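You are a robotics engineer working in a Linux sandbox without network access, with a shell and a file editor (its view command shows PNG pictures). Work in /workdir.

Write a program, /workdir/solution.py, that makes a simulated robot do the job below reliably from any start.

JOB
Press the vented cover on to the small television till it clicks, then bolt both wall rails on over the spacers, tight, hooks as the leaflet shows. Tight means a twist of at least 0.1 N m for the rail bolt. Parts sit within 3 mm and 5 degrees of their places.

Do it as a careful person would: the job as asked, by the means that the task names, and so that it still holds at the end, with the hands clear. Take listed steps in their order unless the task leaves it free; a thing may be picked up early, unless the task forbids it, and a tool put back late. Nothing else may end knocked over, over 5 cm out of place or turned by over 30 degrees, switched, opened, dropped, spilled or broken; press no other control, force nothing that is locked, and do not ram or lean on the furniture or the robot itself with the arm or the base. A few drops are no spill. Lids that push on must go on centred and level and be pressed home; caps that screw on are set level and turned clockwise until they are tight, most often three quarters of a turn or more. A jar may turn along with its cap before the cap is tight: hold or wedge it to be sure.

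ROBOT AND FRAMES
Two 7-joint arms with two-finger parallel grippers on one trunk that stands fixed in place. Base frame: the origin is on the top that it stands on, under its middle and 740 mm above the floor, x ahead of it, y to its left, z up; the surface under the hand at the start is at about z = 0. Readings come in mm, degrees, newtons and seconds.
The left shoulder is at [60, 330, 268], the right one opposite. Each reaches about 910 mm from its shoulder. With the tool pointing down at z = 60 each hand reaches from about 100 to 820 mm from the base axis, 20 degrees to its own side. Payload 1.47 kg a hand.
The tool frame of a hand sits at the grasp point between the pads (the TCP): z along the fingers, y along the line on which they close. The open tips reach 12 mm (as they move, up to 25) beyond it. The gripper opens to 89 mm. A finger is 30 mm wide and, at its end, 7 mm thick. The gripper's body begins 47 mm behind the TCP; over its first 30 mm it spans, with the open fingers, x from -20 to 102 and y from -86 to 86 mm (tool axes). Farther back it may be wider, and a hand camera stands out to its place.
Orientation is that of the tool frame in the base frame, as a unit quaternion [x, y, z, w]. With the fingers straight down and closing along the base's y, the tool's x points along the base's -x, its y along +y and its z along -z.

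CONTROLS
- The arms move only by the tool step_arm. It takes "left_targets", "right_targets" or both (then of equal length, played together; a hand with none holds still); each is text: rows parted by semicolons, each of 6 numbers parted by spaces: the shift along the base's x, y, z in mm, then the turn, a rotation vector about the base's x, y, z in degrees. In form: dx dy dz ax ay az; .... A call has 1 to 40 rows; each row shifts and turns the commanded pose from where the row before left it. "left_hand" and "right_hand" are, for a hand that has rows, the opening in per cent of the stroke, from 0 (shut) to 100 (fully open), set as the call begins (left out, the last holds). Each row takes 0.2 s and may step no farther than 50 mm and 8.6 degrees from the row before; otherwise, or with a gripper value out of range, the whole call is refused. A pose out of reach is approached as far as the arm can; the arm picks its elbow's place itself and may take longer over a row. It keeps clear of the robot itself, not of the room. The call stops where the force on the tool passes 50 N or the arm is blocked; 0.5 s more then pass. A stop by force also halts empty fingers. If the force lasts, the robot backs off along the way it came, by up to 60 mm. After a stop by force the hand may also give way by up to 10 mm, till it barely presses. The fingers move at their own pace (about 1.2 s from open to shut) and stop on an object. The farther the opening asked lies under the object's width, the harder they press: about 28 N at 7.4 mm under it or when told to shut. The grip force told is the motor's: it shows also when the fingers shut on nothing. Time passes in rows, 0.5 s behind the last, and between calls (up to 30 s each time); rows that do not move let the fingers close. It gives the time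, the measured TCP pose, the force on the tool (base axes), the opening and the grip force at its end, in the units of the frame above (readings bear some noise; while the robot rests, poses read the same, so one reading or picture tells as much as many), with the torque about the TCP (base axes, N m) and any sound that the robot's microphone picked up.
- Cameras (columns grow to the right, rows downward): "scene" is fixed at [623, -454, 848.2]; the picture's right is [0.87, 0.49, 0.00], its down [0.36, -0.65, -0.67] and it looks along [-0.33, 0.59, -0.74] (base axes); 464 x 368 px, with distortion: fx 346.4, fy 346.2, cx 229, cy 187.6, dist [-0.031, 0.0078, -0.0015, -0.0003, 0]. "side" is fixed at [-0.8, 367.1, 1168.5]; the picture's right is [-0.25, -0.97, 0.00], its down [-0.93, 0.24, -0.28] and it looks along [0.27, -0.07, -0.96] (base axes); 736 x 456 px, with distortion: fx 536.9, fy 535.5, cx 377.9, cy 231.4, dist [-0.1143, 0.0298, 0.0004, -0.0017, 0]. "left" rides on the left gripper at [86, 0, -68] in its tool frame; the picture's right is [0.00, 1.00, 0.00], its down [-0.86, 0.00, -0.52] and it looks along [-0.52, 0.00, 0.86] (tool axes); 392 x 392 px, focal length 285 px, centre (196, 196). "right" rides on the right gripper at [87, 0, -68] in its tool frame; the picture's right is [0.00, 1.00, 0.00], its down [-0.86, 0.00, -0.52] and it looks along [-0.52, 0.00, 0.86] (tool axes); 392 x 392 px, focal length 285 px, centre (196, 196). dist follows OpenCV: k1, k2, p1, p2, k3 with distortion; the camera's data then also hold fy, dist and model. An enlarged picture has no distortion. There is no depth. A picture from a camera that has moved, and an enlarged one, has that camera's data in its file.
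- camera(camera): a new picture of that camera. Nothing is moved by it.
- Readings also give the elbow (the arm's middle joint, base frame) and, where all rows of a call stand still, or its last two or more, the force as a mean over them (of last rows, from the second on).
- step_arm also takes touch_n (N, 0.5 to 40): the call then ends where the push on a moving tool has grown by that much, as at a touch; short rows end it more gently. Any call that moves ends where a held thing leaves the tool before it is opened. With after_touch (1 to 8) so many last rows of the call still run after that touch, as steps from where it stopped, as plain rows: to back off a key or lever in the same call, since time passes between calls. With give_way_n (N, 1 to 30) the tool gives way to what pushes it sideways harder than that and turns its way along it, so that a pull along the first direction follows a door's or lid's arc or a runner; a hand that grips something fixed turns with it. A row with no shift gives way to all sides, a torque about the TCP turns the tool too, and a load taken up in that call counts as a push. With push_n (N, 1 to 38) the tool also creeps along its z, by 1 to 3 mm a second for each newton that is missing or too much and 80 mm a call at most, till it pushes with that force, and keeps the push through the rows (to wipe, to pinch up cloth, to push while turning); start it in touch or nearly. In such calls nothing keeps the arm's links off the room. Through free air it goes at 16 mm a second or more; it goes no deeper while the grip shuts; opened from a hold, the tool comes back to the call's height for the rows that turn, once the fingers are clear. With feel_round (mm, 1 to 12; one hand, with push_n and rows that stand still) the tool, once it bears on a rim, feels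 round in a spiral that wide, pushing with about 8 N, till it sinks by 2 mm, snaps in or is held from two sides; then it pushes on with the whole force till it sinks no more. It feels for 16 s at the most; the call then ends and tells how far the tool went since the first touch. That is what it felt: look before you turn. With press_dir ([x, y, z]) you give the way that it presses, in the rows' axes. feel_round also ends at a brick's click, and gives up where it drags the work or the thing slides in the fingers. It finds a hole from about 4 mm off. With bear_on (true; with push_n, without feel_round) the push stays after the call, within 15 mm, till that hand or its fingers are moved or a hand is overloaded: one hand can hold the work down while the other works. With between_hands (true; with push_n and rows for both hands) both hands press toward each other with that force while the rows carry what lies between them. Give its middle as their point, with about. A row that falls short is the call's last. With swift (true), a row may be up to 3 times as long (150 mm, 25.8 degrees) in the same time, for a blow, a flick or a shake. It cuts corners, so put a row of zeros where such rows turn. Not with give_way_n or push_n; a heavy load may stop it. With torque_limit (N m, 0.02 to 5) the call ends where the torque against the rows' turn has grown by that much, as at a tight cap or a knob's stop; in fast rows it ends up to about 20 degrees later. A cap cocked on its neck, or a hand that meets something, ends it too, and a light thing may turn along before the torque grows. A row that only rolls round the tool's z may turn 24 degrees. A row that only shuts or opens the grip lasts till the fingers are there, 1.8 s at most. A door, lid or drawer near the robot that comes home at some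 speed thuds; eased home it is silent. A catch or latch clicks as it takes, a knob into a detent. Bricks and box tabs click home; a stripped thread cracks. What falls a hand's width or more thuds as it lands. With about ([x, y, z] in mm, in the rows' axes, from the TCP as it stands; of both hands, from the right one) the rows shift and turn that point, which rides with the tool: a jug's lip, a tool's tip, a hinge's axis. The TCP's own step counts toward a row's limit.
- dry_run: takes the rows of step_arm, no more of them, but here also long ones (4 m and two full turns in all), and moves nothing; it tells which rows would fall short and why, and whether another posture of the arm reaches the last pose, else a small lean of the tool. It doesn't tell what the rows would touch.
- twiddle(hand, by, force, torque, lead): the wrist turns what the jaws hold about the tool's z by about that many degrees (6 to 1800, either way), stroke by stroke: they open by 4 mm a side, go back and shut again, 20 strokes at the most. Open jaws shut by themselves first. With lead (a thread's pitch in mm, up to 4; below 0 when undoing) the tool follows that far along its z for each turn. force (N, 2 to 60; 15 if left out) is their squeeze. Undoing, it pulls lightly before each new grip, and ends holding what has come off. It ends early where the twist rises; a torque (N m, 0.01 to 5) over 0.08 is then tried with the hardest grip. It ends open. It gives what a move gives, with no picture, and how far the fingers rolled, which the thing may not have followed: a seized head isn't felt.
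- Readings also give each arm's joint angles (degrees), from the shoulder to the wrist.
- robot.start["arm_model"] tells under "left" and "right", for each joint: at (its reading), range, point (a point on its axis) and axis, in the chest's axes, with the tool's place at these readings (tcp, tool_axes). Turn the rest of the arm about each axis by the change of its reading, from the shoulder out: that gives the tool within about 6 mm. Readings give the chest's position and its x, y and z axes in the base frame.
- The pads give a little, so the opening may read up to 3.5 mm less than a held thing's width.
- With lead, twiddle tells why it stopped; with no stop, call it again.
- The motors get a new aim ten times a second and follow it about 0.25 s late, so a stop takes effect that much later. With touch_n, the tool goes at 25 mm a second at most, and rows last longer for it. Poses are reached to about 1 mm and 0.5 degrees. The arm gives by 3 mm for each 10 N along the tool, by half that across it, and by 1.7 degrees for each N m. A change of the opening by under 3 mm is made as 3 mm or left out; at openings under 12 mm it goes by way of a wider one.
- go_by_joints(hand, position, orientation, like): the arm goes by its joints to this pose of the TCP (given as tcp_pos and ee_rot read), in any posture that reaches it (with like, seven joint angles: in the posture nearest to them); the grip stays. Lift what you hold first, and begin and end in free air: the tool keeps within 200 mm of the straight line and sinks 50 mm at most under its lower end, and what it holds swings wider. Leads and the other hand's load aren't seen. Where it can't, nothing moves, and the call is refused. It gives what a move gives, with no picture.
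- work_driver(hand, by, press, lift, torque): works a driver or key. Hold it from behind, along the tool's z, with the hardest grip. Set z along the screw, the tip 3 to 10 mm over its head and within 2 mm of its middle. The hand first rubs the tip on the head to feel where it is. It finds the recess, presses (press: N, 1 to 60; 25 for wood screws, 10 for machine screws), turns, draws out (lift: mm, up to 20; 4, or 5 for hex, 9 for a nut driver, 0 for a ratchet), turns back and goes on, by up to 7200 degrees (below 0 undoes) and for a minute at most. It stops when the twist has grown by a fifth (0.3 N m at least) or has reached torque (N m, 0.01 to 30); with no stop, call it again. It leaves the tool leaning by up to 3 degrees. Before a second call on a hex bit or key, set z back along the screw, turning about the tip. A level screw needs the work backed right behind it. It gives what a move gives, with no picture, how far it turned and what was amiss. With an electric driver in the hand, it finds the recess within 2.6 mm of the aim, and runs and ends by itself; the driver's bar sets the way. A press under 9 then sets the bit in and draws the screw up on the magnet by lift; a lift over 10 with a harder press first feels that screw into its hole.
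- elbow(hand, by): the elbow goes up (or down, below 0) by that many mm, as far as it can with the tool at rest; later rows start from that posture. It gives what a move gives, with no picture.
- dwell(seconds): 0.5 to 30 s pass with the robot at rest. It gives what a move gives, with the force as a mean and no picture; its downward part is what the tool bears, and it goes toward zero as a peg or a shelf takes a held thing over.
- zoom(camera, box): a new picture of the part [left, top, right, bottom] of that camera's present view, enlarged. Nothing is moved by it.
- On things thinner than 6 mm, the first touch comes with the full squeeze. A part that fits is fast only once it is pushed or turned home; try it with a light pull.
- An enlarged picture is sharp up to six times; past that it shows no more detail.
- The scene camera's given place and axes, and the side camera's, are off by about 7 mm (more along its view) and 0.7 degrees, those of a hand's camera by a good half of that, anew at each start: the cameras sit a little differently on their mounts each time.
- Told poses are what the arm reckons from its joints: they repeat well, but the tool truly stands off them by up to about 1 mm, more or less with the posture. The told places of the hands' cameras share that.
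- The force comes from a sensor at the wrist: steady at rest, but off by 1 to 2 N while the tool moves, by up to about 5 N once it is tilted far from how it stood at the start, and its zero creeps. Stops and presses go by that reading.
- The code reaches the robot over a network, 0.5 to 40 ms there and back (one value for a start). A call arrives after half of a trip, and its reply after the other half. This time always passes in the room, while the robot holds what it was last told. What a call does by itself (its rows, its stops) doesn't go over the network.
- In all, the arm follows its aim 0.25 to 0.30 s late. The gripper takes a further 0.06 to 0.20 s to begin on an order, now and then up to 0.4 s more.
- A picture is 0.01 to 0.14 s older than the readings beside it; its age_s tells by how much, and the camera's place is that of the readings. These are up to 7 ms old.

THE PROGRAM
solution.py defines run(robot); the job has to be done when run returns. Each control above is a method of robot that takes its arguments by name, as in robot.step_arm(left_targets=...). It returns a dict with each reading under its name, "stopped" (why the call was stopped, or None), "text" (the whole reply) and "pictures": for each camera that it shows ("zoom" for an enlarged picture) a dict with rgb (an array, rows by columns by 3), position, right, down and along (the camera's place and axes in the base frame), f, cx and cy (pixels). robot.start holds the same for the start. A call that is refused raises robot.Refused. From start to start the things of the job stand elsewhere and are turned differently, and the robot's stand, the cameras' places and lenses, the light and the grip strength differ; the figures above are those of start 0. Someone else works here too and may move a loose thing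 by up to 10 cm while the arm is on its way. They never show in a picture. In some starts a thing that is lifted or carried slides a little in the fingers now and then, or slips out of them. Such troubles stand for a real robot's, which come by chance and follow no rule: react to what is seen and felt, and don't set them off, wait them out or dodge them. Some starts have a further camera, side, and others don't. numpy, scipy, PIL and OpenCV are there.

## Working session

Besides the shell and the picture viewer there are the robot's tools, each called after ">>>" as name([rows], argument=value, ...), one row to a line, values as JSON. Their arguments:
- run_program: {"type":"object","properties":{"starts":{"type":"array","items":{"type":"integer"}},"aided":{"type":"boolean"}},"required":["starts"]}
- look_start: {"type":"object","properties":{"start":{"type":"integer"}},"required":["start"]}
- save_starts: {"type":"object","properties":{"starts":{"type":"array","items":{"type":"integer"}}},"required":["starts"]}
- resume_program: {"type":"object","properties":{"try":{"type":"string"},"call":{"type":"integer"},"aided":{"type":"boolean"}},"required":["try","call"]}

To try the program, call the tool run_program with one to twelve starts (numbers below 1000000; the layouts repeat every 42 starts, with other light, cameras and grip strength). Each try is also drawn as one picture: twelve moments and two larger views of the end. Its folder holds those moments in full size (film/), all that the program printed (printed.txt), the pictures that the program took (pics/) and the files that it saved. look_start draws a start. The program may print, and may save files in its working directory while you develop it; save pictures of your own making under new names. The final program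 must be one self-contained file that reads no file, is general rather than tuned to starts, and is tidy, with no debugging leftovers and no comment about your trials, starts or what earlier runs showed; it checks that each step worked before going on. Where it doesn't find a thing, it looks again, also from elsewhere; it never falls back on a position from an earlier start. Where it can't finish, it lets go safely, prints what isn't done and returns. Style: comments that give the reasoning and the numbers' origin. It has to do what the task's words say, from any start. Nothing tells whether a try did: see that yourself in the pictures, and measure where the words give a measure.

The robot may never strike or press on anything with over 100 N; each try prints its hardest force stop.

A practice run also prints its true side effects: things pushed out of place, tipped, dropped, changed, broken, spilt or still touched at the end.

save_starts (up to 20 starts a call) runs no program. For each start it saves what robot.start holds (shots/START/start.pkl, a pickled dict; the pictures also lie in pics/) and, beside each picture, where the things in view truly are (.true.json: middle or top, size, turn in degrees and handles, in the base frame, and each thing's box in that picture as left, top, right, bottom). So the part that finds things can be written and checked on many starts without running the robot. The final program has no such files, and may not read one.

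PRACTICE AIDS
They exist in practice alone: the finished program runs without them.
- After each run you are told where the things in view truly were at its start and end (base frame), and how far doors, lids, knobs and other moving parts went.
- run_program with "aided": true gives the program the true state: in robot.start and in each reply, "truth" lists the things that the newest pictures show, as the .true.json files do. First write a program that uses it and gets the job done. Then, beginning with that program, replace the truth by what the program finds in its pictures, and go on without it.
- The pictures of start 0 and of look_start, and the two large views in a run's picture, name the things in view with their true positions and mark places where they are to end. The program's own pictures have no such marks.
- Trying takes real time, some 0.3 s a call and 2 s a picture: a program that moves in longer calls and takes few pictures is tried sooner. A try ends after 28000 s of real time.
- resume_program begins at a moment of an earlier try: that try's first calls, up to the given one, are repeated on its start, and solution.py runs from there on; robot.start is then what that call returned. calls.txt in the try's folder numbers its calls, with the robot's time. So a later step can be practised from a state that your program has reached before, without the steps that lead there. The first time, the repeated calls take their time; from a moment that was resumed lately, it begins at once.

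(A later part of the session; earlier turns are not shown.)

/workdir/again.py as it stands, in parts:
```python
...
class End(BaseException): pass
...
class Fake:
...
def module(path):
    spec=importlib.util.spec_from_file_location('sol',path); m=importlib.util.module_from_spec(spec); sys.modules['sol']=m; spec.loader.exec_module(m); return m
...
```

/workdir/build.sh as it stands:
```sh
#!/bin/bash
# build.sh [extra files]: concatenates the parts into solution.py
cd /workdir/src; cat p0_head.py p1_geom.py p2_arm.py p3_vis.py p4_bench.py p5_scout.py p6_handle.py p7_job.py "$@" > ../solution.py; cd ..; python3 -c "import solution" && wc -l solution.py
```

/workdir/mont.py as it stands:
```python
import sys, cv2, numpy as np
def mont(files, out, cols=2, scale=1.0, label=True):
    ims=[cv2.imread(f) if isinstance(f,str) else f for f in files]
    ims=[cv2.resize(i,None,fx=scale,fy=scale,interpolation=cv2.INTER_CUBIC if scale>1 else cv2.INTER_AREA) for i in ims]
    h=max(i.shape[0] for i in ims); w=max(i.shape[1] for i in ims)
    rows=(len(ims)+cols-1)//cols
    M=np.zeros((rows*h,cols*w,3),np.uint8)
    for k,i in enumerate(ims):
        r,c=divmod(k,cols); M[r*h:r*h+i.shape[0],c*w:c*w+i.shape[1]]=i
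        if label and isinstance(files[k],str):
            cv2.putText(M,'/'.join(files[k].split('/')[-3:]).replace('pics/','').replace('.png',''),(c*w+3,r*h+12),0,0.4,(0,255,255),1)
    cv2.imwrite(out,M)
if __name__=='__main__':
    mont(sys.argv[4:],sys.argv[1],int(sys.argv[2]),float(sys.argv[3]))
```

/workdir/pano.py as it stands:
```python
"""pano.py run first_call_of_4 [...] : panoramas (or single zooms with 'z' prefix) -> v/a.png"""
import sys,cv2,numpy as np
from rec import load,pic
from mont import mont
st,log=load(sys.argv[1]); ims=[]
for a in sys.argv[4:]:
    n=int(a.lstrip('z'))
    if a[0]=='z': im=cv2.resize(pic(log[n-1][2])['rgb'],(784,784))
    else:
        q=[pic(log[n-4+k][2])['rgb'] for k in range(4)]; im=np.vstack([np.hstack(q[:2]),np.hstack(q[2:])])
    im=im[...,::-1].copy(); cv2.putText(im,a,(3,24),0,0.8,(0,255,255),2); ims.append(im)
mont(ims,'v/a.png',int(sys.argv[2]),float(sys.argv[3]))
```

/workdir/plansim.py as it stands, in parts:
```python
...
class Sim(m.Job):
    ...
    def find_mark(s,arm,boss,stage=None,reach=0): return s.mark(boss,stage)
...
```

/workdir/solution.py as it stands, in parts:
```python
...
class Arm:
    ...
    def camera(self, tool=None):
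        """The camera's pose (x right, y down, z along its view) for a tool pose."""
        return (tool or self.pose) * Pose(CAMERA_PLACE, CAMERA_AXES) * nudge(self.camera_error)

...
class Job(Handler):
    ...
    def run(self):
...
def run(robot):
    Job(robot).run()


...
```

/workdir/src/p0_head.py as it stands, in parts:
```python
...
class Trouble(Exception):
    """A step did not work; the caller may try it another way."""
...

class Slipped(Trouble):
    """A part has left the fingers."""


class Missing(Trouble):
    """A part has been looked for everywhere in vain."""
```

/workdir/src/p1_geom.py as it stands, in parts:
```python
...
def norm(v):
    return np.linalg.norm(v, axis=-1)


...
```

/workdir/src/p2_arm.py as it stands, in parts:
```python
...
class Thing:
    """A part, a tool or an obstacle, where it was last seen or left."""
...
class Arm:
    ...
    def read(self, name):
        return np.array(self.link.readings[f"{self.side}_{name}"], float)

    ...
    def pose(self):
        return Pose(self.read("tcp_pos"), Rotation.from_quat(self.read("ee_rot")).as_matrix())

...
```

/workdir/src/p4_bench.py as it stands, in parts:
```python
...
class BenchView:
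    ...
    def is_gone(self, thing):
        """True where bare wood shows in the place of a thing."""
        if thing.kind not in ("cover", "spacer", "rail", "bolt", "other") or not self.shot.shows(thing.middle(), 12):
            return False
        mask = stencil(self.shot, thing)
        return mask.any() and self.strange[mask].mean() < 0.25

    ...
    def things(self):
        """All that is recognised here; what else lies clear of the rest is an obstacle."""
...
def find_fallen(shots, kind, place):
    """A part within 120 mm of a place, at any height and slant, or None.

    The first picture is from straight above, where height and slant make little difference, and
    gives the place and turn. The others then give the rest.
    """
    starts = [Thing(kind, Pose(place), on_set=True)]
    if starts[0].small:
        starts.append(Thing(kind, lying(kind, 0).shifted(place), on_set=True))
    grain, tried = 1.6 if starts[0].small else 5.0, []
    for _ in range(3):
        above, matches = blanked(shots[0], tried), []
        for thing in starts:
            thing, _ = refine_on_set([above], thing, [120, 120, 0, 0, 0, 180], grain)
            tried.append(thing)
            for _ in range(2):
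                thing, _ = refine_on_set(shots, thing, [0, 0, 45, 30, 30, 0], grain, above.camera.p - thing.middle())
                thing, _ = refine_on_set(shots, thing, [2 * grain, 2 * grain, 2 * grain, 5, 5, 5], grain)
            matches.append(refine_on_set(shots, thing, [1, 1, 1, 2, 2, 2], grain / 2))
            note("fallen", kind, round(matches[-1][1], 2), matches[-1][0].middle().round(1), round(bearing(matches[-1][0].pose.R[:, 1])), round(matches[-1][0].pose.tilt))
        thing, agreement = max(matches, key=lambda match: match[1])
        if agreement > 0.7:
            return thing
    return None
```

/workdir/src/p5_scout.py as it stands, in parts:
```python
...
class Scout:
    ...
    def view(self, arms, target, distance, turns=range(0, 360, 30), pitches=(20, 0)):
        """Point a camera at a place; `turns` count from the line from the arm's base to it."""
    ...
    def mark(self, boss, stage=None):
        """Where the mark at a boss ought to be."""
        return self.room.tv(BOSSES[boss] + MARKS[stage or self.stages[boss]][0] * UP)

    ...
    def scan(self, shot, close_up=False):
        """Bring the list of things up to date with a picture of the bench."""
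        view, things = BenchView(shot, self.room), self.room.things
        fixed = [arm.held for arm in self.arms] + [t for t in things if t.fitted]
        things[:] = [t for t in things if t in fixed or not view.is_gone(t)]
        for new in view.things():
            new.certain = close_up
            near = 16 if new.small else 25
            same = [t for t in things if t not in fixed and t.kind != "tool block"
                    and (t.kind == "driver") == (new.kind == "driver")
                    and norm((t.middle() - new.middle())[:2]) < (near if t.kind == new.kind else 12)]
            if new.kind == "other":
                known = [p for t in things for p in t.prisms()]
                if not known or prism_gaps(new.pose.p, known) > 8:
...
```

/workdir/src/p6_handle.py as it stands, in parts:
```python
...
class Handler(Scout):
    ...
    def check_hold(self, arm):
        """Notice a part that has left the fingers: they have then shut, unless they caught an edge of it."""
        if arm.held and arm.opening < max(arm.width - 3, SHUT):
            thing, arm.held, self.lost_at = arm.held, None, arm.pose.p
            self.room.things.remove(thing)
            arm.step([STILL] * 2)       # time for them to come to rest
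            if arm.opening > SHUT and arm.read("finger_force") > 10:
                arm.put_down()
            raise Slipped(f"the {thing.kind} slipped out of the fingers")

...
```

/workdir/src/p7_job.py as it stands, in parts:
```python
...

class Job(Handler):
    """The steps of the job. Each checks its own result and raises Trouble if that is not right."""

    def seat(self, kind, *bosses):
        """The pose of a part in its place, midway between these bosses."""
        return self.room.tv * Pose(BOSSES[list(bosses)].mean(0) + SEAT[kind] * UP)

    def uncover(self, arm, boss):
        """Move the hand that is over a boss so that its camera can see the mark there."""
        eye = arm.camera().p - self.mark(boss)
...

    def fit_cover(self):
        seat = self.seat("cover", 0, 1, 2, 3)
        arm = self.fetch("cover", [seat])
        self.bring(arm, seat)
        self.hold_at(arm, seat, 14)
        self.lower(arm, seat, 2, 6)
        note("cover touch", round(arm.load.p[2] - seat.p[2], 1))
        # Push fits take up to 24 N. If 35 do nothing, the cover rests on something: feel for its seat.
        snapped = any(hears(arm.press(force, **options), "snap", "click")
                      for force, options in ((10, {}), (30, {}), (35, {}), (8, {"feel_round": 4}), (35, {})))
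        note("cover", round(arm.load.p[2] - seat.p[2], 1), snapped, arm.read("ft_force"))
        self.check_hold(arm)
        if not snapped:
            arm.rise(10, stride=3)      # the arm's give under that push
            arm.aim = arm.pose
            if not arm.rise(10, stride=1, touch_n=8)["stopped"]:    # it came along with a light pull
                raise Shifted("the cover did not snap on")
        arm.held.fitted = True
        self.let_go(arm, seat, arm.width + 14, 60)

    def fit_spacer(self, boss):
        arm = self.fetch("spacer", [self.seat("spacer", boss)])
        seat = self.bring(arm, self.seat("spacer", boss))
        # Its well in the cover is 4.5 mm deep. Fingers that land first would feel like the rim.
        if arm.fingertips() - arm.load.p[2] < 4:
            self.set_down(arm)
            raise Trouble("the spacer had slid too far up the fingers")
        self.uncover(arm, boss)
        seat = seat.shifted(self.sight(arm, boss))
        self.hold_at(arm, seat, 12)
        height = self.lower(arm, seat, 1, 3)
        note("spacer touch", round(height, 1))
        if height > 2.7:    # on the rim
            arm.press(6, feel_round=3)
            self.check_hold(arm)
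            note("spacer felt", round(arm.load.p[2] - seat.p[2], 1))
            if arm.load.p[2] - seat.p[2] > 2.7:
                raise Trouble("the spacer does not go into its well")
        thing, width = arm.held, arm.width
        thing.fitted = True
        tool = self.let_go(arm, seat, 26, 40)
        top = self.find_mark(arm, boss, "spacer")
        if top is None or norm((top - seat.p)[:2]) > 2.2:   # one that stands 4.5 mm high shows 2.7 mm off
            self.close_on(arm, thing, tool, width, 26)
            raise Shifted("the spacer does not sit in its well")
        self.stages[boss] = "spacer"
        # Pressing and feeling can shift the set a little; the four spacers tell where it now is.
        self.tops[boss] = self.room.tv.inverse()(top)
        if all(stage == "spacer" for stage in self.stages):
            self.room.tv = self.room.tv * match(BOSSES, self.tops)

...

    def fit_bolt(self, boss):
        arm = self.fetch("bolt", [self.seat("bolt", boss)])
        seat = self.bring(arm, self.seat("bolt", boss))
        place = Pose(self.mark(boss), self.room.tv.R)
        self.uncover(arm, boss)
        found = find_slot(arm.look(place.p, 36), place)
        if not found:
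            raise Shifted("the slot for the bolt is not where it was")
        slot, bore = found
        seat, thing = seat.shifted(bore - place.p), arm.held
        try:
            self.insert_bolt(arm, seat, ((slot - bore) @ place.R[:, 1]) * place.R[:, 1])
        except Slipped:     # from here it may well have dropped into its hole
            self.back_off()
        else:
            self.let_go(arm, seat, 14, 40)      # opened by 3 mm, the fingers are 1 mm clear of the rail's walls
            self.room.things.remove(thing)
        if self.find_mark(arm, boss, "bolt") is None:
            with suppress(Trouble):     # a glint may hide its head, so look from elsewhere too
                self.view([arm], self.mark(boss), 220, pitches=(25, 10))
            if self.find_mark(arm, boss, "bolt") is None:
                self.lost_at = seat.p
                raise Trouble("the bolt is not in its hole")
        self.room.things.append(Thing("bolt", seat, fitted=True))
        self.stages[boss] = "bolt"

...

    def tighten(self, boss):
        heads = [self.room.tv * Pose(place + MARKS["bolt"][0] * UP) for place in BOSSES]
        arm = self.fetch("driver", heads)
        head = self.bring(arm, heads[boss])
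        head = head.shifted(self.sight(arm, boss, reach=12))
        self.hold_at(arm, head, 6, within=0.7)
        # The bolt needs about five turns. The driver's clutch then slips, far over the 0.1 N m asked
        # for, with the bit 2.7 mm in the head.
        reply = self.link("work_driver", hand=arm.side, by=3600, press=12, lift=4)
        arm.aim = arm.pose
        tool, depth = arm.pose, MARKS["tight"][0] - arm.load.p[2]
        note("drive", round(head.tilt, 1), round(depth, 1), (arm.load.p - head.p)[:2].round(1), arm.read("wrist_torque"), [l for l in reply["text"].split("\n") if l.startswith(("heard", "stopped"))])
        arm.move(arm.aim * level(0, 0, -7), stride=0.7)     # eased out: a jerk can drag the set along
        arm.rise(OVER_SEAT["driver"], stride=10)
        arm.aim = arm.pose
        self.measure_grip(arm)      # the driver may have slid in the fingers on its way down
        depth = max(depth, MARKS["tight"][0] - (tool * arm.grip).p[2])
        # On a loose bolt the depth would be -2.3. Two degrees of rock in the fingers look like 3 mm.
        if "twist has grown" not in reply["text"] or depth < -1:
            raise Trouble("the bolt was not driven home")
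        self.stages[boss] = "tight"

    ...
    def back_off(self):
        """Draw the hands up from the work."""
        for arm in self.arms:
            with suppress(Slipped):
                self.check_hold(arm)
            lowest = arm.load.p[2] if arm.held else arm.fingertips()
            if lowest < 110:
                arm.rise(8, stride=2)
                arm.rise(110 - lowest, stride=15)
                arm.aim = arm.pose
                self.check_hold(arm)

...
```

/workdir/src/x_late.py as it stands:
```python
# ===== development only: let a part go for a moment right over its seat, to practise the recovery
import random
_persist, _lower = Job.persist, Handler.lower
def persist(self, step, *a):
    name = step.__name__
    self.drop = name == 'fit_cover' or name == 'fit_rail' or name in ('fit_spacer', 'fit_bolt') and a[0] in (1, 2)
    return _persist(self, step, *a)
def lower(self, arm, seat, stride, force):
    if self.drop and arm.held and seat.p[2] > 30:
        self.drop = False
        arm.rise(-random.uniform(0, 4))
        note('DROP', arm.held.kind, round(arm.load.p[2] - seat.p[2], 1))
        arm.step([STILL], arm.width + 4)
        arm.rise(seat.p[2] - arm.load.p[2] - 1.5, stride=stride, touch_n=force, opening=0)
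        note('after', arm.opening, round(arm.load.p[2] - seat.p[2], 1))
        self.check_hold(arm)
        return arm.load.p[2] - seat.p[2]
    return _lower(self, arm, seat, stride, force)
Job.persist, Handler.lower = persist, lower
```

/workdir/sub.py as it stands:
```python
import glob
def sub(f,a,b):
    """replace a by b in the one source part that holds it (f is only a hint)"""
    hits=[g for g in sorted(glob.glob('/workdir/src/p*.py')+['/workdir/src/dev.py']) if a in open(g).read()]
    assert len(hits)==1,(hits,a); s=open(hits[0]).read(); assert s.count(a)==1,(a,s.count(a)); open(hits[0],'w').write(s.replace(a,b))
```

View /workdir/v/a.png

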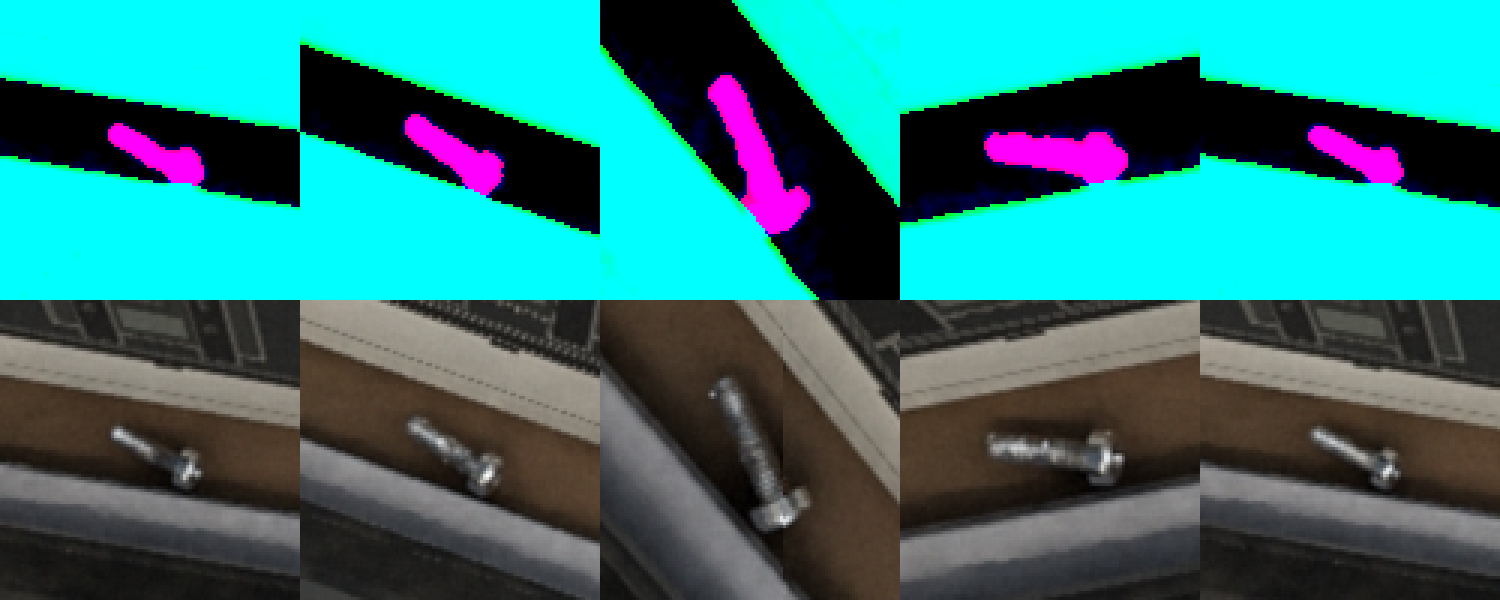

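```bash
cd /workdir; cat > /tmp/t2.py <<'E'
import glob,ast,re,numpy as np
for d in sorted(glob.glob('runs/0[234]*_*')):
    try: L=open(d+'/notes.txt').read().splitlines()
    except: continue
    tv=None
    for i,l in enumerate(L):
        if ' cal ' in l: tv=ast.literal_eval(l.split('tv ')[1])
        if 'TROUBLE' in l and ('slipped' in l or 'left the tool' in l) and ('bolt' in l or 'spacer' in l) and i+1<len(L) and 'truth' in L[i+1]:
            kind='bolt' if 'fit_bolt' in l else 'spacer'
            T=ast.literal_eval(L[i+1].split('truth ')[1])
            odd=[(round(c[0]-tv[0]),round(c[1]-tv[1]),c[2],t) for n,c,y,t in T if (kind[-4:] in n) and not (t is not None and t<5 and c[2] in (7,13,62,67))]
            print(d[5:],kind,odd,'DONE' if 'Done' in open(d+'/printed.txt').read() else 'stopped')
E
python3 /tmp/t2.py
```

```text
021_start117 spacer [(108, 429, 7.0, 177)] DONE
029_start141 spacer [] stopped
029_start141 spacer [] stopped
029_start141 spacer [] stopped
029_start142 spacer [] stopped
029_start142 spacer [] stopped
029_start142 spacer [] stopped
029_start142 spacer [(155, 356, 7.0, 90)] stopped
029_start143 spacer [] stopped
029_start143 spacer [] stopped
029_start143 spacer [] stopped
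029_start143 spacer [] stopped
029_start143 bolt [] stopped
029_start143 bolt [] stopped
029_start143 bolt [] stopped
029_start143 bolt [(-99, -498, 4.0, 82)] stopped
029_start149 spacer [] DONE
029_start149 spacer [] DONE
029_start149 spacer [] DONE
029_start149 spacer [] DONE
029_start149 bolt [] DONE
029_start149 bolt [] DONE
029_start149 bolt [] DONE
029_start149 bolt [] DONE
030_start188 bolt [(-160, -556, 15.0, 151)] DONE
030_start190 spacer [] DONE
030_start193 spacer [] DONE
033_start213 spacer [(85, 145, 43.0, 0)] stopped
033_start213 spacer [(59, 148, 43.0, 0), (85, 145, 43.0, 0)] stopped
033_start215 spacer [(-71, 108, 43.0, 90)] stopped
033_start215 spacer [(-71, 108, 43.0, 90), (-50, 170, 43.0, 0)] stopped
033_start217 spacer [(-28, 153, 45.0, 18)] stopped
033_start217 spacer [(-28, 153, 45.0, 18), (60, 162, 43.0, 0)] stopped
034_start218 bolt [(36, -257, 4.0, 82)] stopped
034_start218 bolt [(36, -257, 4.0, 82), (-150, -145, 9.0, 110)] stopped
034_start221 bolt [(97, -121, 40.0, 82)] DONE
036_start273 bolt [(-55, -338, 4.0, 82)] DONE
037_start279 bolt [(109, -261, 4.0, 82)] DONE
042_start311 spacer [] stopped
042_start312 spacer [] DONE
042_start312 spacer [] DONE
042_start313 spacer [] DONE
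042_start313 spacer [] DONE
042_start314 spacer [] stopped
042_start314 spacer [] stopped
042_start314 bolt [(170, -119, 4.0, 82)] stopped
```

```bash
cd /workdir; cp src_bak_1030/p7_job.py /tmp/p7_old.py; cat > /tmp/e.py <<'E'
from sub import sub
import re
s=open('src/p7_job.py').read(); o=open('/tmp/p7_old.py').read()
a,b=s.index('    def fit_bolt'),s.index('    def tighten'); c,d=o.index('    def fit_bolt'),o.index('    def tighten')
open('src/p7_job.py','w').write(s[:a]+o[c:d]+s[b:])
sub('', '''class Slipped(Trouble):
    """A part has left the fingers."""


''', '')
sub('', 'raise Slipped(', 'raise Trouble(')
sub('', 'with suppress(Slipped):', 'with suppress(Trouble):')
sub('', '''        if self.find_mark(arm, boss, "bolt") is None:
            with suppress(Trouble):     # a glint may hide its head, so look from elsewhere too
                self.view([arm], self.mark(boss), 220, pitches=(25, 10))
            if self.find_mark(arm, boss, "bolt") is None:
                self.room.things.remove(thing)
                self.lost_at = seat.p
                raise Trouble("the bolt is not in its hole")
''', '''        if self.find_mark(arm, boss, "bolt") is None:
            self.room.things.remove(thing)
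            self.lost_at = seat.p
            raise Trouble("the bolt is not in its hole")
''')
sub('', '''    def fit_bolt(self, boss):
''', '''    def fit_bolt(self, boss):
        if self.has_dropped_in("bolt", boss):
            return
''')
sub('', '''    def fit_spacer(self, boss):
''', '''    def fit_spacer(self, boss):
        if self.has_dropped_in("spacer", boss):
            return
''')
sub('', '''    def fit_cover(self):
''', '''    def is_seated(self, top, seat):
        """Seen at 30 degrees, a part that stands 4.5 mm high, on the rim of a well, shows 2.7 mm off."""
        return top is not None and norm((top - seat.p)[:2]) < 2.2

    def has_dropped_in(self, kind, boss):
        """Look whether a part that went missing right over its seat is in it after all."""
        seat = self.seat(kind, boss)
        if self.lost_at is None or norm((self.lost_at - seat.p)[:2]) > 30:
            return False
        arm = self.view(self.arms, self.mark(boss, kind), 180, pitches=(0, -8))
        if not self.is_seated(self.find_mark(arm, boss, kind), seat):
            return False
        self.room.things.append(Thing(kind, seat, fitted=True))
        self.stages[boss], self.lost_at = kind, None
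        return True

    def fit_cover(self):
''')
sub('', '''        if top is None or norm((top - seat.p)[:2]) > 2.2:   # one that stands 4.5 mm high shows 2.7 mm off
''', '''        if not is_seated(top, seat):
''')
sub('', '''    def is_seated(self, top, seat):
        """Seen at 30 degrees, a part that stands 4.5 mm high, on the rim of a well, shows 2.7 mm off."""
        return top is not None and norm((top - seat.p)[:2]) < 2.2

''', '')
sub('', 'if not self.is_seated(', 'if not is_seated(')
sub('', '''class Job(Handler):
''', '''def is_seated(top, seat):
    """Whether a part's top is seen over its seat; one that stands 4.5 mm high shows 2.7 mm off."""
    return top is not None and norm((top - seat.p)[:2]) < 2.2


class Job(Handler):
''')
sub('', '''        things[:] = [t for t in things if t in fixed or not view.is_gone(t)]
''', '''        things[:] = [t for t in things if t in fixed or t.on_set or not view.is_gone(t)]
''')
sub('', '''        if agreement > 0.7:
            return thing
''', '''        if agreement > (0.78 if kind == "bolt" else 0.7):   # any light strip is two thirds of a bolt
            return thing
''')
E
PYTHONPATH=/workdir python3 /tmp/e.py; diff -r src_bak_1030 src | grep -v "^Only"
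```

```text
diff -r src_bak_1030/p2_arm.py src/p2_arm.py
325a326,333
>     def put_down(self):
>         """Lower whatever is in the fingers straight down till it touches, and let go of it there."""
>         self.rise(2 - self.fingertips(), stride=2, touch_n=3)
>         self.held = None
>         self.set_opening(self.opening + 8)
>         self.rise(40, stride=10)
>         self.aim = self.pose
> 
diff -r src_bak_1030/p4_bench.py src/p4_bench.py
326c326
<         if agreement > 0.7:
---
>         if agreement > (0.78 if kind == "bolt" else 0.7):   # any light strip is two thirds of a bolt
diff -r src_bak_1030/p5_scout.py src/p5_scout.py
140c140
<         things[:] = [t for t in things if t in fixed or not view.is_gone(t)]
---
>         things[:] = [t for t in things if t in fixed or t.on_set or not view.is_gone(t)]
diff -r src_bak_1030/p6_handle.py src/p6_handle.py
295c295
<         """Notice a part that has left the fingers: they have then shut."""
---
>         """Notice a part that has left the fingers: they have then shut, unless they caught an edge of it."""
298a299,301
>             arm.step([STILL] * 2)       # time for them to come to rest
>             if arm.opening > SHUT and arm.read("finger_force") > 10:
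>                 arm.put_down()
diff -r src_bak_1030/p7_job.py src/p7_job.py
11a12,16
> def is_seated(top, seat):
>     """Whether a part's top is seen over its seat; one that stands 4.5 mm high shows 2.7 mm off."""
>     return top is not None and norm((top - seat.p)[:2]) < 2.2
> 
> 
37a43,54
>     def has_dropped_in(self, kind, boss):
>         """Look whether a part that went missing right over its seat is in it after all."""
>         seat = self.seat(kind, boss)
>         if self.lost_at is None or norm((self.lost_at - seat.p)[:2]) > 30:
>             return False
>         arm = self.view(self.arms, self.mark(boss, kind), 180, pitches=(0, -8))
>         if not is_seated(self.find_mark(arm, boss, kind), seat):
>             return False
>         self.room.things.append(Thing(kind, seat, fitted=True))
>         self.stages[boss], self.lost_at = kind, None
>         return True
> 
58a76,77
>         if self.has_dropped_in("spacer", boss):
>             return
80c99
<         if top is None or norm((top - seat.p)[:2]) > 2.2:   # one that stands 4.5 mm high shows 2.7 mm off
---
>         if not is_seated(top, seat):
133a153,154
>         if self.has_dropped_in("bolt", boss):
>             return
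164,169c185,187
<             with suppress(Trouble):     # a glint may hide its head, so look from elsewhere too
<                 self.view([arm], self.mark(boss), 220, pitches=(25, 10))
<             if self.find_mark(arm, boss, "bolt") is None:
<                 self.room.things.remove(thing)
<                 self.lost_at = seat.p
<                 raise Trouble("the bolt is not in its hole")
---
>             self.room.things.remove(thing)
>             self.lost_at = seat.p
>             raise Trouble("the bolt is not in its hole")
223a242,243
>             with suppress(Trouble):
>                 self.check_hold(arm)
229c249,260
<             self.check_hold(arm)
---
>                 self.check_hold(arm)
> 
>     def clear_hands(self):
>         """Leave what is still held where it is safe, and fold the arms away."""
>         for arm in self.arms:
>             with suppress(Exception):
>                 if arm.held:
>                     self.set_down(arm)
>             with suppress(Trouble):
>                 if arm.held and arm.held.kind != "driver":      # let go on its tip, that would topple
>                     arm.put_down()
>                 arm.park()
259,264c290
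<         for arm in self.arms:
<             if arm.held:
<                 with suppress(Exception):
<                     self.set_down(arm)
<             with suppress(Trouble):
<                 arm.park()
---
>         self.clear_hands()
```

```bash
cd /workdir; cat > /tmp/e.py <<'E'
from sub import sub
sub('', '''def is_seated(top, seat):
    """Whether a part's top is seen over its seat; one that stands 4.5 mm high shows 2.7 mm off."""
    return top is not None and norm((top - seat.p)[:2]) < 2.2


''', '')
sub('', '''    def has_dropped_in(self, kind, boss):
''', '''    def seated_top(self, arm, kind, boss, seat):
        """The top of the spacer or bolt in a seat, or None if it does not show there.

        The camera looks aslant, so one that stands too high shows aside: a spacer on the rim of its
        well by 2.7 mm, a bolt that is not in its hole by 9.
        """
        top = self.find_mark(arm, boss, kind)
        return top if top is not None and norm((top - seat.p)[:2]) < {"spacer": 2.2, "bolt": 5}[kind] else None

    def has_dropped_in(self, kind, boss):
''')
sub('', '''        if not is_seated(self.find_mark(arm, boss, kind), seat):
            return False
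        self.room.things.append(Thing(kind, seat, fitted=True))
''', '''        if self.seated_top(arm, kind, boss, seat) is None:
            return False
        self.room.things[:] = [t for t in self.room.things if t.kind != kind or norm(t.pose.p - seat.p) > 10]
        self.room.things.append(Thing(kind, seat, fitted=True))
''')
sub('', '''        top = self.find_mark(arm, boss, "spacer")
        if not is_seated(top, seat):
''', '''        top = self.seated_top(arm, "spacer", boss, seat)
        if top is None:
''')
sub('', '''        if self.find_mark(arm, boss, "bolt") is None:
''', '''        if self.seated_top(arm, "bolt", boss, seat) is None:
''')
E
PYTHONPATH=/workdir python3 /tmp/e.py; grep -h -A1 DROP runs/042*/notes.txt | grep -v "^--" | paste - - | cut -c1-70; ./build.sh dev.py x_late.py; grep -A12 "^422 TROUBLE\|^4[01][0-9] " runs/042_start313/notes.txt | grep -v truth | cut -c1-120 | head -30
```

```text
75 DROP cover 9.9	77 after 36.0 10.0
128 DROP spacer 11.8	130 after 0.0 7.0
86 DROP cover 13.4	88 after 35.5 13.1
139 DROP spacer 10.1	141 after 0.0 7.7
206 DROP spacer 9.5	208 after 0.0 7.3
302 DROP rail 11.2	304 after 33.6 10.1
330 DROP rail 10.4	332 after 34.0 9.9
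385 DROP bolt 19.5	387 after 0.0 7.7
413 DROP bolt 21.0	415 after 0.0 7.5
86 DROP cover 10.2	88 after 36.0 10.1
139 DROP spacer 9.1	141 after 0.0 7.1
209 DROP spacer 10.7	211 after 0.0 7.1
307 DROP rail 11.3	309 after 0.0 11.5
380 DROP rail 10.2	382 after 0.0 10.3
502 DROP bolt 19.9	504 after 0.0 6.6
535 DROP bolt 19.7	537 after 0.0 5.7
96 DROP cover 12.4	98 after 36.0 12.4
152 DROP spacer 11.4	154 after 0.0 7.9
223 DROP spacer 11.6	225 after 0.0 8.1
320 DROP rail 10.3	322 after 2.0 9.1
401 DROP rail 11.2	403 after 0.0 -0.3
600 DROP bolt 20.9	602 after 0.0 6.9
628 DROP bolt 18.6	630 after 10.4 18.5
2276 solution.py
407 fallen rail 0.86 [350.4  74.6  80.3] 86 20
410 measure rail 0.9 [0.1 0.2 0. ]
413 measure rail 0.79 [ 0.  -0.1  0. ]
416 grip rail left 34.1 [-0.4  0.1 -0.6] 20
418 in hand rail 1 [ 0.  -0.1  0.2] 0.2 0.83
418 peek rail off(tool) [ 0.7 -0.1  0.1] tilt 21 19.6 yaw 0
420 in hand rail 1 [ 0.  -0.1  0.4] 0.5 0.86
420 peek rail off(tool) [ 0.4 -0.5  0.7] tilt 2 0.3 yaw 0
422   ring 0.0 0.0
422 mark 1 spacer None
422 TROUBLE fit_rail (0, 1) the television is not where it was
432   ring 1.0 1.25
432 mark 0 spacer [ 0.5 -0.5]
433   ring 1.0 1.28
433 mark 1 spacer [0.2 0.8]
434   slot 0.98 1.0 [ 0.1 -0.2]
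434 mark 2 rail [-0.5 -0. ]
435   slot 1.0 1.0 [ 0.4 -0.4]
435 mark 3 rail [-0.5  0.9]
435 again 4 [ 1.  -0.4  0. ] -0.5
442 in hand rail 1 [-0.  -0.2 -2.8] -12.1 0.93
442 peek rail off(tool) [1.4 0.2 2.8] tilt 15 12.2 yaw 1
```

>>> run_program(starts=[311,315,316], aided=true)

```text
start 311: the program ran to its end; ended at 630 s after 528 calls; force stops 0; side effects: none; picture: runs/043_start311/film.png
truly, at the start (base frame, mm): rail spacer middle [333.0, 323.0, 7.0], turned 65.0 degrees; rail spacer middle [420.0, 531.0, 7.0], turned -70.0 degrees; rail spacer middle [471.0, 397.0, 7.0], turned 126.0 degrees; rail spacer middle [245.0, 328.0, 7.0], turned 41.0 degrees; short wall rail middle [279.0, -228.0, 13.0], turned -87.0 degrees; short wall rail middle [287.0, -300.0, 13.0], turned 94.0 degrees; vented cover middle [170.0, 480.0, 19.0], turned 175.0 degrees; rail bolt middle [537.0, -345.0, 13.0], turned 171.0 degrees; rail bolt middle [405.0, -433.0, 13.0], turned -37.0 degrees; rail bolt middle [111.0, -73.0, 13.0], turned 143.0 degrees; rail bolt middle [191.0, -424.0, 13.0], turned -173.0 degrees; electric cross screwdriver middle [551.0, -241.0, 159.0], turned -65.0 degrees; way bar (green end pushed in: it drives in; red: o middle [547.0, -243.0, 108.0], slid to 5.0 (shut -5.0, open 5.0); small television middle [357.0, 60.0, 33.0], turned -90.0 degrees; leaflet middle [629.0, 61.0, 133.0], turned -90.0 degrees; electric cross screwdriver shaft middle [552.0, -241.0, 55.0], turned to 0.0 degrees (shut 0.0, open 360.0)
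truly, at the end (base frame, mm): rail spacer middle [300.0, 10.0, 62.0], turned 6.0 degrees; rail spacer middle [420.0, 581.0, 7.0], turned -37.0 degrees; rail spacer middle [465.0, 486.0, 7.0], turned 121.0 degrees; rail spacer middle [403.0, 10.0, 65.0], turned -7.0 degrees; short wall rail middle [279.0, -228.0, 13.0], turned -87.0 degrees; short wall rail middle [287.0, -300.0, 13.0], turned 94.0 degrees; vented cover middle [350.0, 60.0, 56.0], turned -90.0 degrees; rail bolt middle [537.0, -345.0, 13.0], turned 171.0 degrees; rail bolt middle [405.0, -433.0, 13.0], turned -37.0 degrees; rail bolt middle [111.0, -73.0, 13.0], turned 143.0 degrees; rail bolt middle [191.0, -424.0, 13.0], turned -173.0 degrees; coin middle [120.0, 852.0, 209.0], turned -90.0 degrees; job card middle [-20.0, 882.0, 208.0], turned 0.0 degrees
truly, parts that move: way bar (green end pushed in: it drives in; red: o slides from -5 (shut) to 5 (open) mm: 5 at the start, 5 to 5 on the way, 5 at the end; electric cross screwdriver shaft turns from 0 (shut) to 360 (open) degrees: 0 at the start, 0 to 0 on the way, 0 at the end
94 TROUBLE fit_spacer (0,) the spacer has been moved
139 TROUBLE fit_spacer (1,) the spacer slipped out of the fingers
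311 TROUBLE fit_spacer (1,) the television is not where it was
333 TROUBLE fit_spacer (1,) the television is not where it was
376 TROUBLE fit_spacer (1,) the television is not where it was
398 TROUBLE fit_spacer (1,) the television is not where it was
420 TROUBLE fit_spacer (1,) the television is not where it was
462 TROUBLE fit_spacer (1,) the television is not where it was
491 TROUBLE fit_spacer (1,) the spacer had slid too far up the fingers
Stopped, as the spacer had slid too far up the fingers. Not done: set spacer 2, set spacer 3, set spacer 4, lay the left rail, lay the right rail, put in bolt 1, put in bolt 2, put in bolt 3, put in bolt 4, tighten bolt 1, tighten bolt 2, tighten bolt 3, tighten bolt 4, put the driver back
calls 495 cpu 181

start 315: the program ran to its end; ended at 834 s after 623 calls; force stops 0; side effects: none; picture: runs/043_start315/film.png
truly, at the start (base frame, mm): rail spacer middle [367.0, 647.0, 7.0], turned -112.0 degrees; rail spacer middle [356.0, 568.0, 7.0], turned 131.0 degrees; rail spacer middle [350.0, 700.0, 7.0], turned 131.0 degrees; rail spacer middle [251.0, 490.0, 7.0], turned -179.0 degrees; short wall rail middle [148.0, -167.0, 13.0], turned 163.0 degrees; short wall rail middle [432.0, -137.0, 13.0], turned 7.0 degrees; vented cover middle [181.0, 627.0, 19.0], turned 23.0 degrees; rail bolt middle [485.0, -150.0, 13.0], turned 75.0 degrees; rail bolt middle [223.0, -283.0, 13.0], turned 141.0 degrees; rail bolt middle [398.0, -305.0, 13.0], turned -139.0 degrees; electric cross screwdriver middle [607.0, -89.0, 159.0], turned -57.0 degrees; way bar (green end pushed in: it drives in; red: o middle [603.0, -92.0, 108.0], slid to 5.0 (shut -5.0, open 5.0); electric cross screwdriver shaft middle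 [608.0, -89.0, 55.0], turned to 0.0 degrees (shut 0.0, open 360.0); tool block middle [608.0, -88.0, 35.0], turned -57.0 degrees; leaflet middle [631.0, 210.0, 133.0], turned -90.0 degrees; small television middle [357.0, 210.0, 33.0], turned -90.0 degrees
truly, at the end (base frame, mm): rail spacer middle [400.0, 159.0, 62.0], turned 130.0 degrees; rail spacer middle [301.0, 261.0, 62.0], turned 31.0 degrees; rail spacer middle [299.0, 159.0, 62.0], turned 101.0 degrees; rail spacer middle [399.0, 260.0, 62.0], turned 140.0 degrees; short wall rail middle [349.0, 259.0, 82.0], turned -90.0 degrees; short wall rail middle [349.0, 144.0, 79.0], turned -90.0 degrees; vented cover middle [350.0, 210.0, 56.0], turned -90.0 degrees; rail bolt middle [283.0, -97.0, 13.0], turned 76.0 degrees; rail bolt middle [223.0, -283.0, 13.0], turned 141.0 degrees; rail bolt middle [398.0, -305.0, 13.0], turned -139.0 degrees
truly, parts that move: way bar (green end pushed in: it drives in; red: o slides from -5 (shut) to 5 (open) mm: 5 at the start, 5 to 5 on the way, 5 at the end; electric cross screwdriver shaft turns from 0 (shut) to 360 (open) degrees: 0 at the start, 0 to 0 on the way, 0 at the end
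165 TROUBLE fit_spacer (1,) the spacer slipped out of the fingers
190 TROUBLE fit_spacer (2,) the spacer slipped out of the fingers
238 TROUBLE fit_rail (2, 3) the rail slipped out of the fingers
305 TROUBLE fit_rail (0, 1) the rail slipped out of the fingers
452 TROUBLE fit_rail (0, 1) no rail is to be found
Stopped, as no rail is to be found. Not done: lay the right rail, put in bolt 1, put in bolt 2, put in bolt 3, put in bolt 4, tighten bolt 1, tighten bolt 2, tighten bolt 3, tighten bolt 4, put the driver back
calls 598 cpu 474

start 316: the program ran to its end; ended at 718 s after 587 calls; force stops 0; side effects: none; picture: runs/043_start316/film.png
truly, at the start (base frame, mm): rail spacer middle [381.0, 578.0, 7.0], turned 61.0 degrees; rail spacer middle [449.0, 606.0, 7.0], turned 134.0 degrees; rail spacer middle [138.0, 476.0, 7.0], turned 152.0 degrees; rail spacer middle [476.0, 484.0, 7.0], turned 13.0 degrees; short wall rail middle [311.0, -70.0, 13.0], turned -87.0 degrees; short wall rail middle [332.0, -141.0, 13.0], turned 86.0 degrees; vented cover middle [235.0, 673.0, 19.0], turned 132.0 degrees; rail bolt middle [100.0, -37.0, 13.0], turned -105.0 degrees; rail bolt middle [181.0, -75.0, 13.0], turned 17.0 degrees; rail bolt middle [234.0, -270.0, 13.0], turned 78.0 degrees; rail bolt middle [129.0, 42.0, 13.0], turned -87.0 degrees; electric cross screwdriver middle [558.0, -136.0, 159.0], turned -72.0 degrees; small television middle [357.0, 210.0, 33.0], turned -90.0 degrees; way bar (green end pushed in: it drives in; red: o middle [554.0, -137.0, 108.0], slid to 5.0 (shut -5.0, open 5.0); cross screwdriver middle [554.0, 602.0, 15.0], turned -88.0 degrees; leaflet middle [631.0, 210.0, 133.0], turned -90.0 degrees
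truly, at the end (base frame, mm): rail spacer middle [400.0, 160.0, 62.0], turned 46.0 degrees; rail spacer middle [300.0, 161.0, 62.0], turned 59.0 degrees; rail spacer middle [400.0, 260.0, 62.0], turned 92.0 degrees; rail spacer middle [301.0, 260.0, 62.0], turned 19.0 degrees; short wall rail middle [351.0, 260.0, 82.0], turned -90.0 degrees; short wall rail middle [351.0, 160.0, 82.0], turned -90.0 degrees; vented cover middle [350.0, 210.0, 56.0], turned -90.0 degrees; rail bolt middle [400.0, 260.0, 62.0], turned -133.0 degrees; rail bolt middle [400.0, 160.0, 62.0], turned -100.0 degrees; rail bolt middle [300.0, 160.0, 62.0], turned -12.0 degrees; rail bolt middle [300.0, 260.0, 62.0], turned 175.0 degrees
truly, parts that move: way bar (green end pushed in: it drives in; red: o slides from -5 (shut) to 5 (open) mm: 5 at the start, 5 to 5 on the way, 5 at the end; electric cross screwdriver shaft turns from 0 (shut) to 360 (open) degrees: 0 at the start, -7671.2 to 0 on the way, -7671.2 at the end
149 TROUBLE fit_spacer (1,) the spacer slipped out of the fingers
181 TROUBLE fit_spacer (2,) the spacer slipped out of the fingers
235 TROUBLE fit_rail (2, 3) the rail slipped out of the fingers
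312 TROUBLE fit_rail (0, 1) the rail slipped out of the fingers
410 TROUBLE fit_bolt (1,) the bolt slipped out of the fingers
444 TROUBLE fit_bolt (2,) the bolt slipped out of the fingers
Done: the cover is on and both rails are bolted tight.
calls 536 cpu 93
```

```bash
cd /workdir; sed -n '/DROP spacer/,$p' runs/043_start311/notes.txt | grep "fallen\|truth\|mark\|TROUBLE" | head -24 | cut -c1-330; echo; sed -n '/^30[0-9] /,$p' runs/043_start315/notes.txt | grep "fallen\|truth\|TROUBLE"| head -14 | cut -c1-420; grep -n "fallen" runs/043_start311/notes.txt | head -1;  python3 pano.py runs/043_start315 3 0.7 $(grep -m1 -A0 "^3[12][0-9] fallen" runs/043_start315/notes.txt | awk '{print $1-10,$1-5,$1}'); cp v/a.png v/b.png; python3 pano.py runs/043_start311 3 0.7 $(grep -m1 " fallen" runs/043_start311/notes.txt | awk '{print $1-10,$1-5,$1}'); python3 -c "
import cv2,numpy as np
cv2.imwrite('v/a.png',np.vstack([cv2.imread('v/a.png'),cv2.imread('v/b.png')]))"
```

```text
139 TROUBLE fit_spacer (1,) the spacer slipped out of the fingers
139 truth [('l spacer', [300.0, 10.0, 62.0], 6.0, 0), ('l spacer', [420.0, 531.0, 7.0], -70.0, 0), ('l spacer', [465.0, 486.0, 7.0], 121.0, 0), ('l spacer', [403.0, 11.0, 65.0], -13.0, 45), ('all rail', [279.0, -228.0, 13.0], -87.0, 0), ('all rail', [287.0, -300.0, 13.0], 94.0, 0), ('ed cover', [350.0, 60.0, 56.0], -90.0, 0), ('
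143 mark 1 spacer None
165 fallen spacer 0.49 [405.2  10.1  62.9] 90 0
165 fallen spacer 0.44 [399.8   8.7  18.7] 7 99
165 fallen spacer 0.42 [300.3 110.2  47.2] 90 0
165 fallen spacer 0.57 [422.6 -17.8  48.4] 0 90
165 fallen spacer 0.6 [287.5  78.3  53.4] 90 0
165 fallen spacer 0.52 [382.6  70.2  68.4] 87 89
211 fallen spacer 0.5 [300.4 110.2  48.7] 90 0
211 fallen spacer 0.67 [285.2  76.5  54.1] -4 111
211 fallen spacer 0.48 [399.9 110.   47.7] 90 0
211 fallen spacer 0.63 [421.9 139.   63.7] 0 79
211 fallen spacer 0.31 [217.6  67.    6. ] 90 0
211 fallen spacer 0.6 [359.2 293.2   5.2] -178 85
258 fallen spacer 0.49 [404.6  10.6  63.1] 90 0
258 fallen spacer 0.52 [404.2  10.4  62.8] 28 91
258 fallen spacer 0.47 [284.6  60.6  49.5] 90 0
258 fallen spacer 0.66 [287.2  54.9  65.6] 88 102
258 fallen spacer 0.27 [214.  -47.6  -1. ] 90 0
258 fallen spacer 0.57 [422.4 -18.4  52.7] 178 86
311 mark 1 boss None
311 TROUBLE fit_spacer (1,) the television is not where it was
311 truth [('l spacer', [300.0, 10.0, 62.0], 6.0, 0), ('l spacer', [399.0, 11.0, 112.0], -145.0, 0), ('l spacer', [465.0, 486.0, 7.0], 121.0, 0), ('l spacer', [403.0, 10.0, 65.0], -7.0, 40), ('all rail', [279.0, -228.0, 13.0], -87.0, 0), ('all rail', [287.0, -300.0, 13.0], 94.0, 0), ('ed cover', [350.0, 60.0, 56.0], -90.0, 0), (

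305 TROUBLE fit_rail (0, 1) the rail slipped out of the fingers
305 truth [('l spacer', [400.0, 159.0, 62.0], 130.0, 2), ('l spacer', [301.0, 261.0, 62.0], 31.0, 0), ('l spacer', [299.0, 159.0, 62.0], 101.0, 2), ('l spacer', [399.0, 260.0, 62.0], 140.0, 0), ('all rail', [349.0, 259.0, 82.0], -90.0, 0), ('all rail', [349.0, 148.0, 82.0], -90.0, 2), ('ed cover', [350.0, 210.0, 56.0], -90.0, 0), ('ail bolt', [485.0, -150.0, 13.0], 75.0, 0), ('ail bolt', [223.0, -283.0, 13.0], 141.0,
330 fallen rail 0.52 [353.6 141.6  55.7] 91 13
330 fallen rail 0.42 [503.   77.1  20.5] -9 10
330 fallen rail 0.35 [480.6 243.1  44.8] 120 53
377 fallen rail 0.46 [310.4 430.7  15. ] -92 11
377 fallen rail 0.29 [462.  217.1  51. ] -30 47
377 fallen rail 0.22 [442.3 344.   59.1] 144 34
422 fallen rail 0.43 [357.1 128.3  52.6] 100 18
422 fallen rail 0.47 [309.1 -10.   19. ] -88 15
422 fallen rail 0.34 [458.3 162.3  59.9] 33 23
452 TROUBLE fit_rail (0, 1) no rail is to be found
452 truth [('l spacer', [400.0, 159.0, 62.0], 130.0, 0), ('l spacer', [301.0, 261.0, 62.0], 31.0, 0), ('l spacer', [299.0, 159.0, 62.0], 101.0, 0), ('l spacer', [399.0, 260.0, 62.0], 140.0, 0), ('all rail', [349.0, 259.0, 82.0], -90.0, 0), ('all rail', [349.0, 144.0, 79.0], -90.0, 25), ('ed cover', [350.0, 210.0, 56.0], -90.0, 0), ('ail bolt', [485.0, -150.0, 13.0], 75.0, 0), ('ail bolt', [223.0, -283.0, 13.0], 141.0
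474 fallen rail 0.53 [353.3 141.8  53.6] 90 13
60:165 fallen spacer 0.49 [405.2  10.1  62.9] 90 0Traceback (most recent call last):
  File "/workdir/pano.py", line 12, in <module>
    mont(ims,'v/a.png',int(sys.argv[2]),float(sys.argv[3]))
    ~~~~^^^^^^^^^^^^^^^^^^^^^^^^^^^^^^^^^^^^^^^^^^^^^^^^^^^
  File "/workdir/mont.py", line 5, in mont
    h=max(i.shape[0] for i in ims); w=max(i.shape[1] for i in ims)
ValueError: max() iterable argument is empty
Traceback (most recent call last):
  File "<string>", line 3, in <module>
    cv2.imwrite('v/a.png',np.vstack([cv2.imread('v/a.png'),cv2.imread('v/b.png')]))
                          ~~~~~~~~~^^^^^^^^^^^^^^^^^^^^^^^^^^^^^^^^^^^^^^^^^^^^^^^
ValueError: all the input array dimensions except for the concatenation axis must match exactly, but along dimension 1, the array at index 0 has size 1647 and the array at index 1 has size 1500
```

View /workdir/v/a.png

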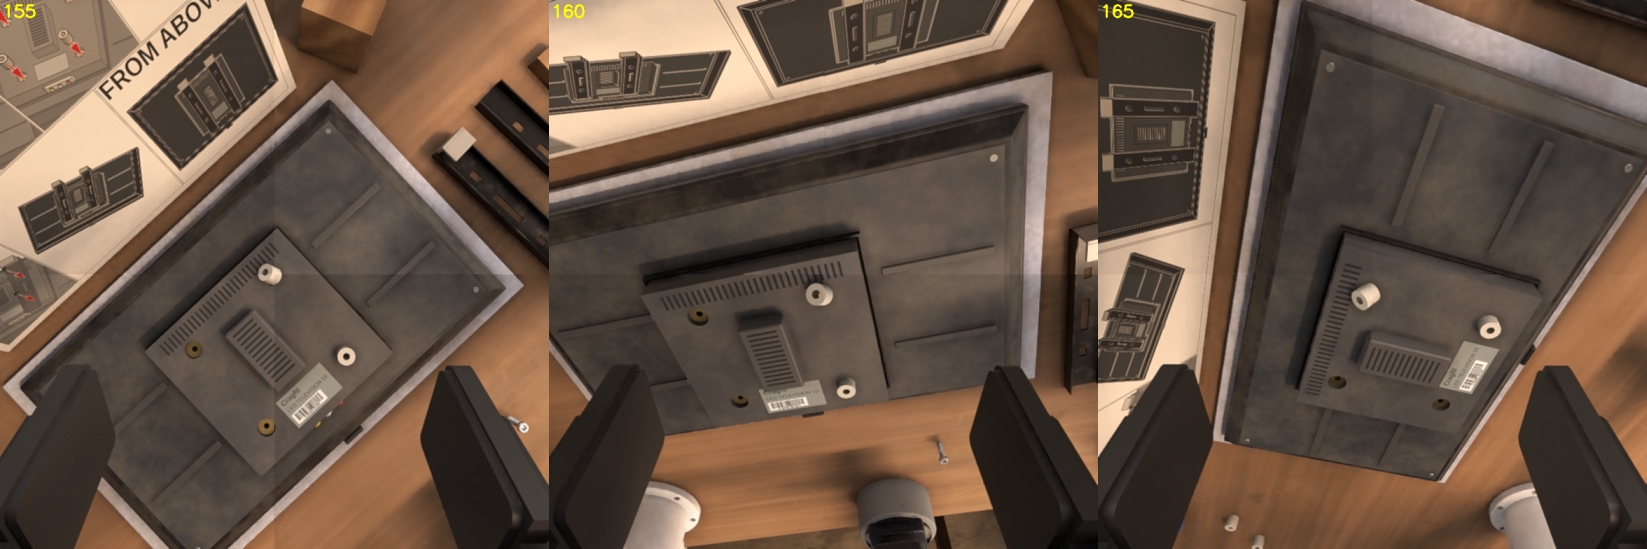

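```bash
cd /workdir; mkdir -p /tmp/ff; cat > /tmp/cap.py <<'E'
import sys,pickle,ast,numpy as np
sys.path.insert(0,'/workdir')
import again as A
d=sys.argv[1]
m=A.module(d+'/solution.py'); m.peek=lambda a:None; m.note=lambda *a:None
f=A.Fake(d,10**6); job=m.Job(f); orig=m.find_fallen
L=open(d+'/notes.txt').read().splitlines()
last=max(int(l.split()[0]) for l in L if ' fallen ' in l)
def ff(shots,kind,place):
    T=[l for l in L if ' truth ' in l and int(l.split()[0])<=f.n]
    T2=[l for l in L if ' truth ' in l and int(l.split()[0])>f.n]
    pickle.dump(([dict(rgb=s.rgb.astype(np.float16),f=s.f,centre=s.centre,tool=(s.tool.p,s.tool.R),camera=(s.camera.p,s.camera.R),opening=s.opening) for s in shots],kind,place,T[-1:],T2[:1],job.room.tv.p),open(f'/tmp/ff/{d[5:]}_{f.n}.pkl','wb'))
    if f.n>=last: raise A.End()
    return orig(shots,kind,place)
m.find_fallen=ff
try: job.run()
except A.End: pass
E
grep -l " fallen " runs/0{33,34,35,36,37,38,42,43}_*/notes.txt | xargs -n1 dirname > /tmp/ffruns; cat /tmp/ffruns | tr '\n' ' '; cat /tmp/ffruns | OMP_NUM_THREADS=1 timeout 570 xargs -P2 -n1 python3 /tmp/cap.py 2>&1 | tail; ls /tmp/ff | wc -l
```

```text
runs/033_start213 runs/033_start215 runs/033_start216 runs/033_start217 runs/034_start218 runs/034_start221 runs/042_start311 runs/042_start312 runs/042_start313 runs/042_start314 runs/043_start311 runs/043_start315 runs/043_start316 DIVERGED at 133 go_by_joints step_arm
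DIVERGED at 83 step_arm go_by_joints
DIVERGED at 418 go_by_joints step_arm
25
```

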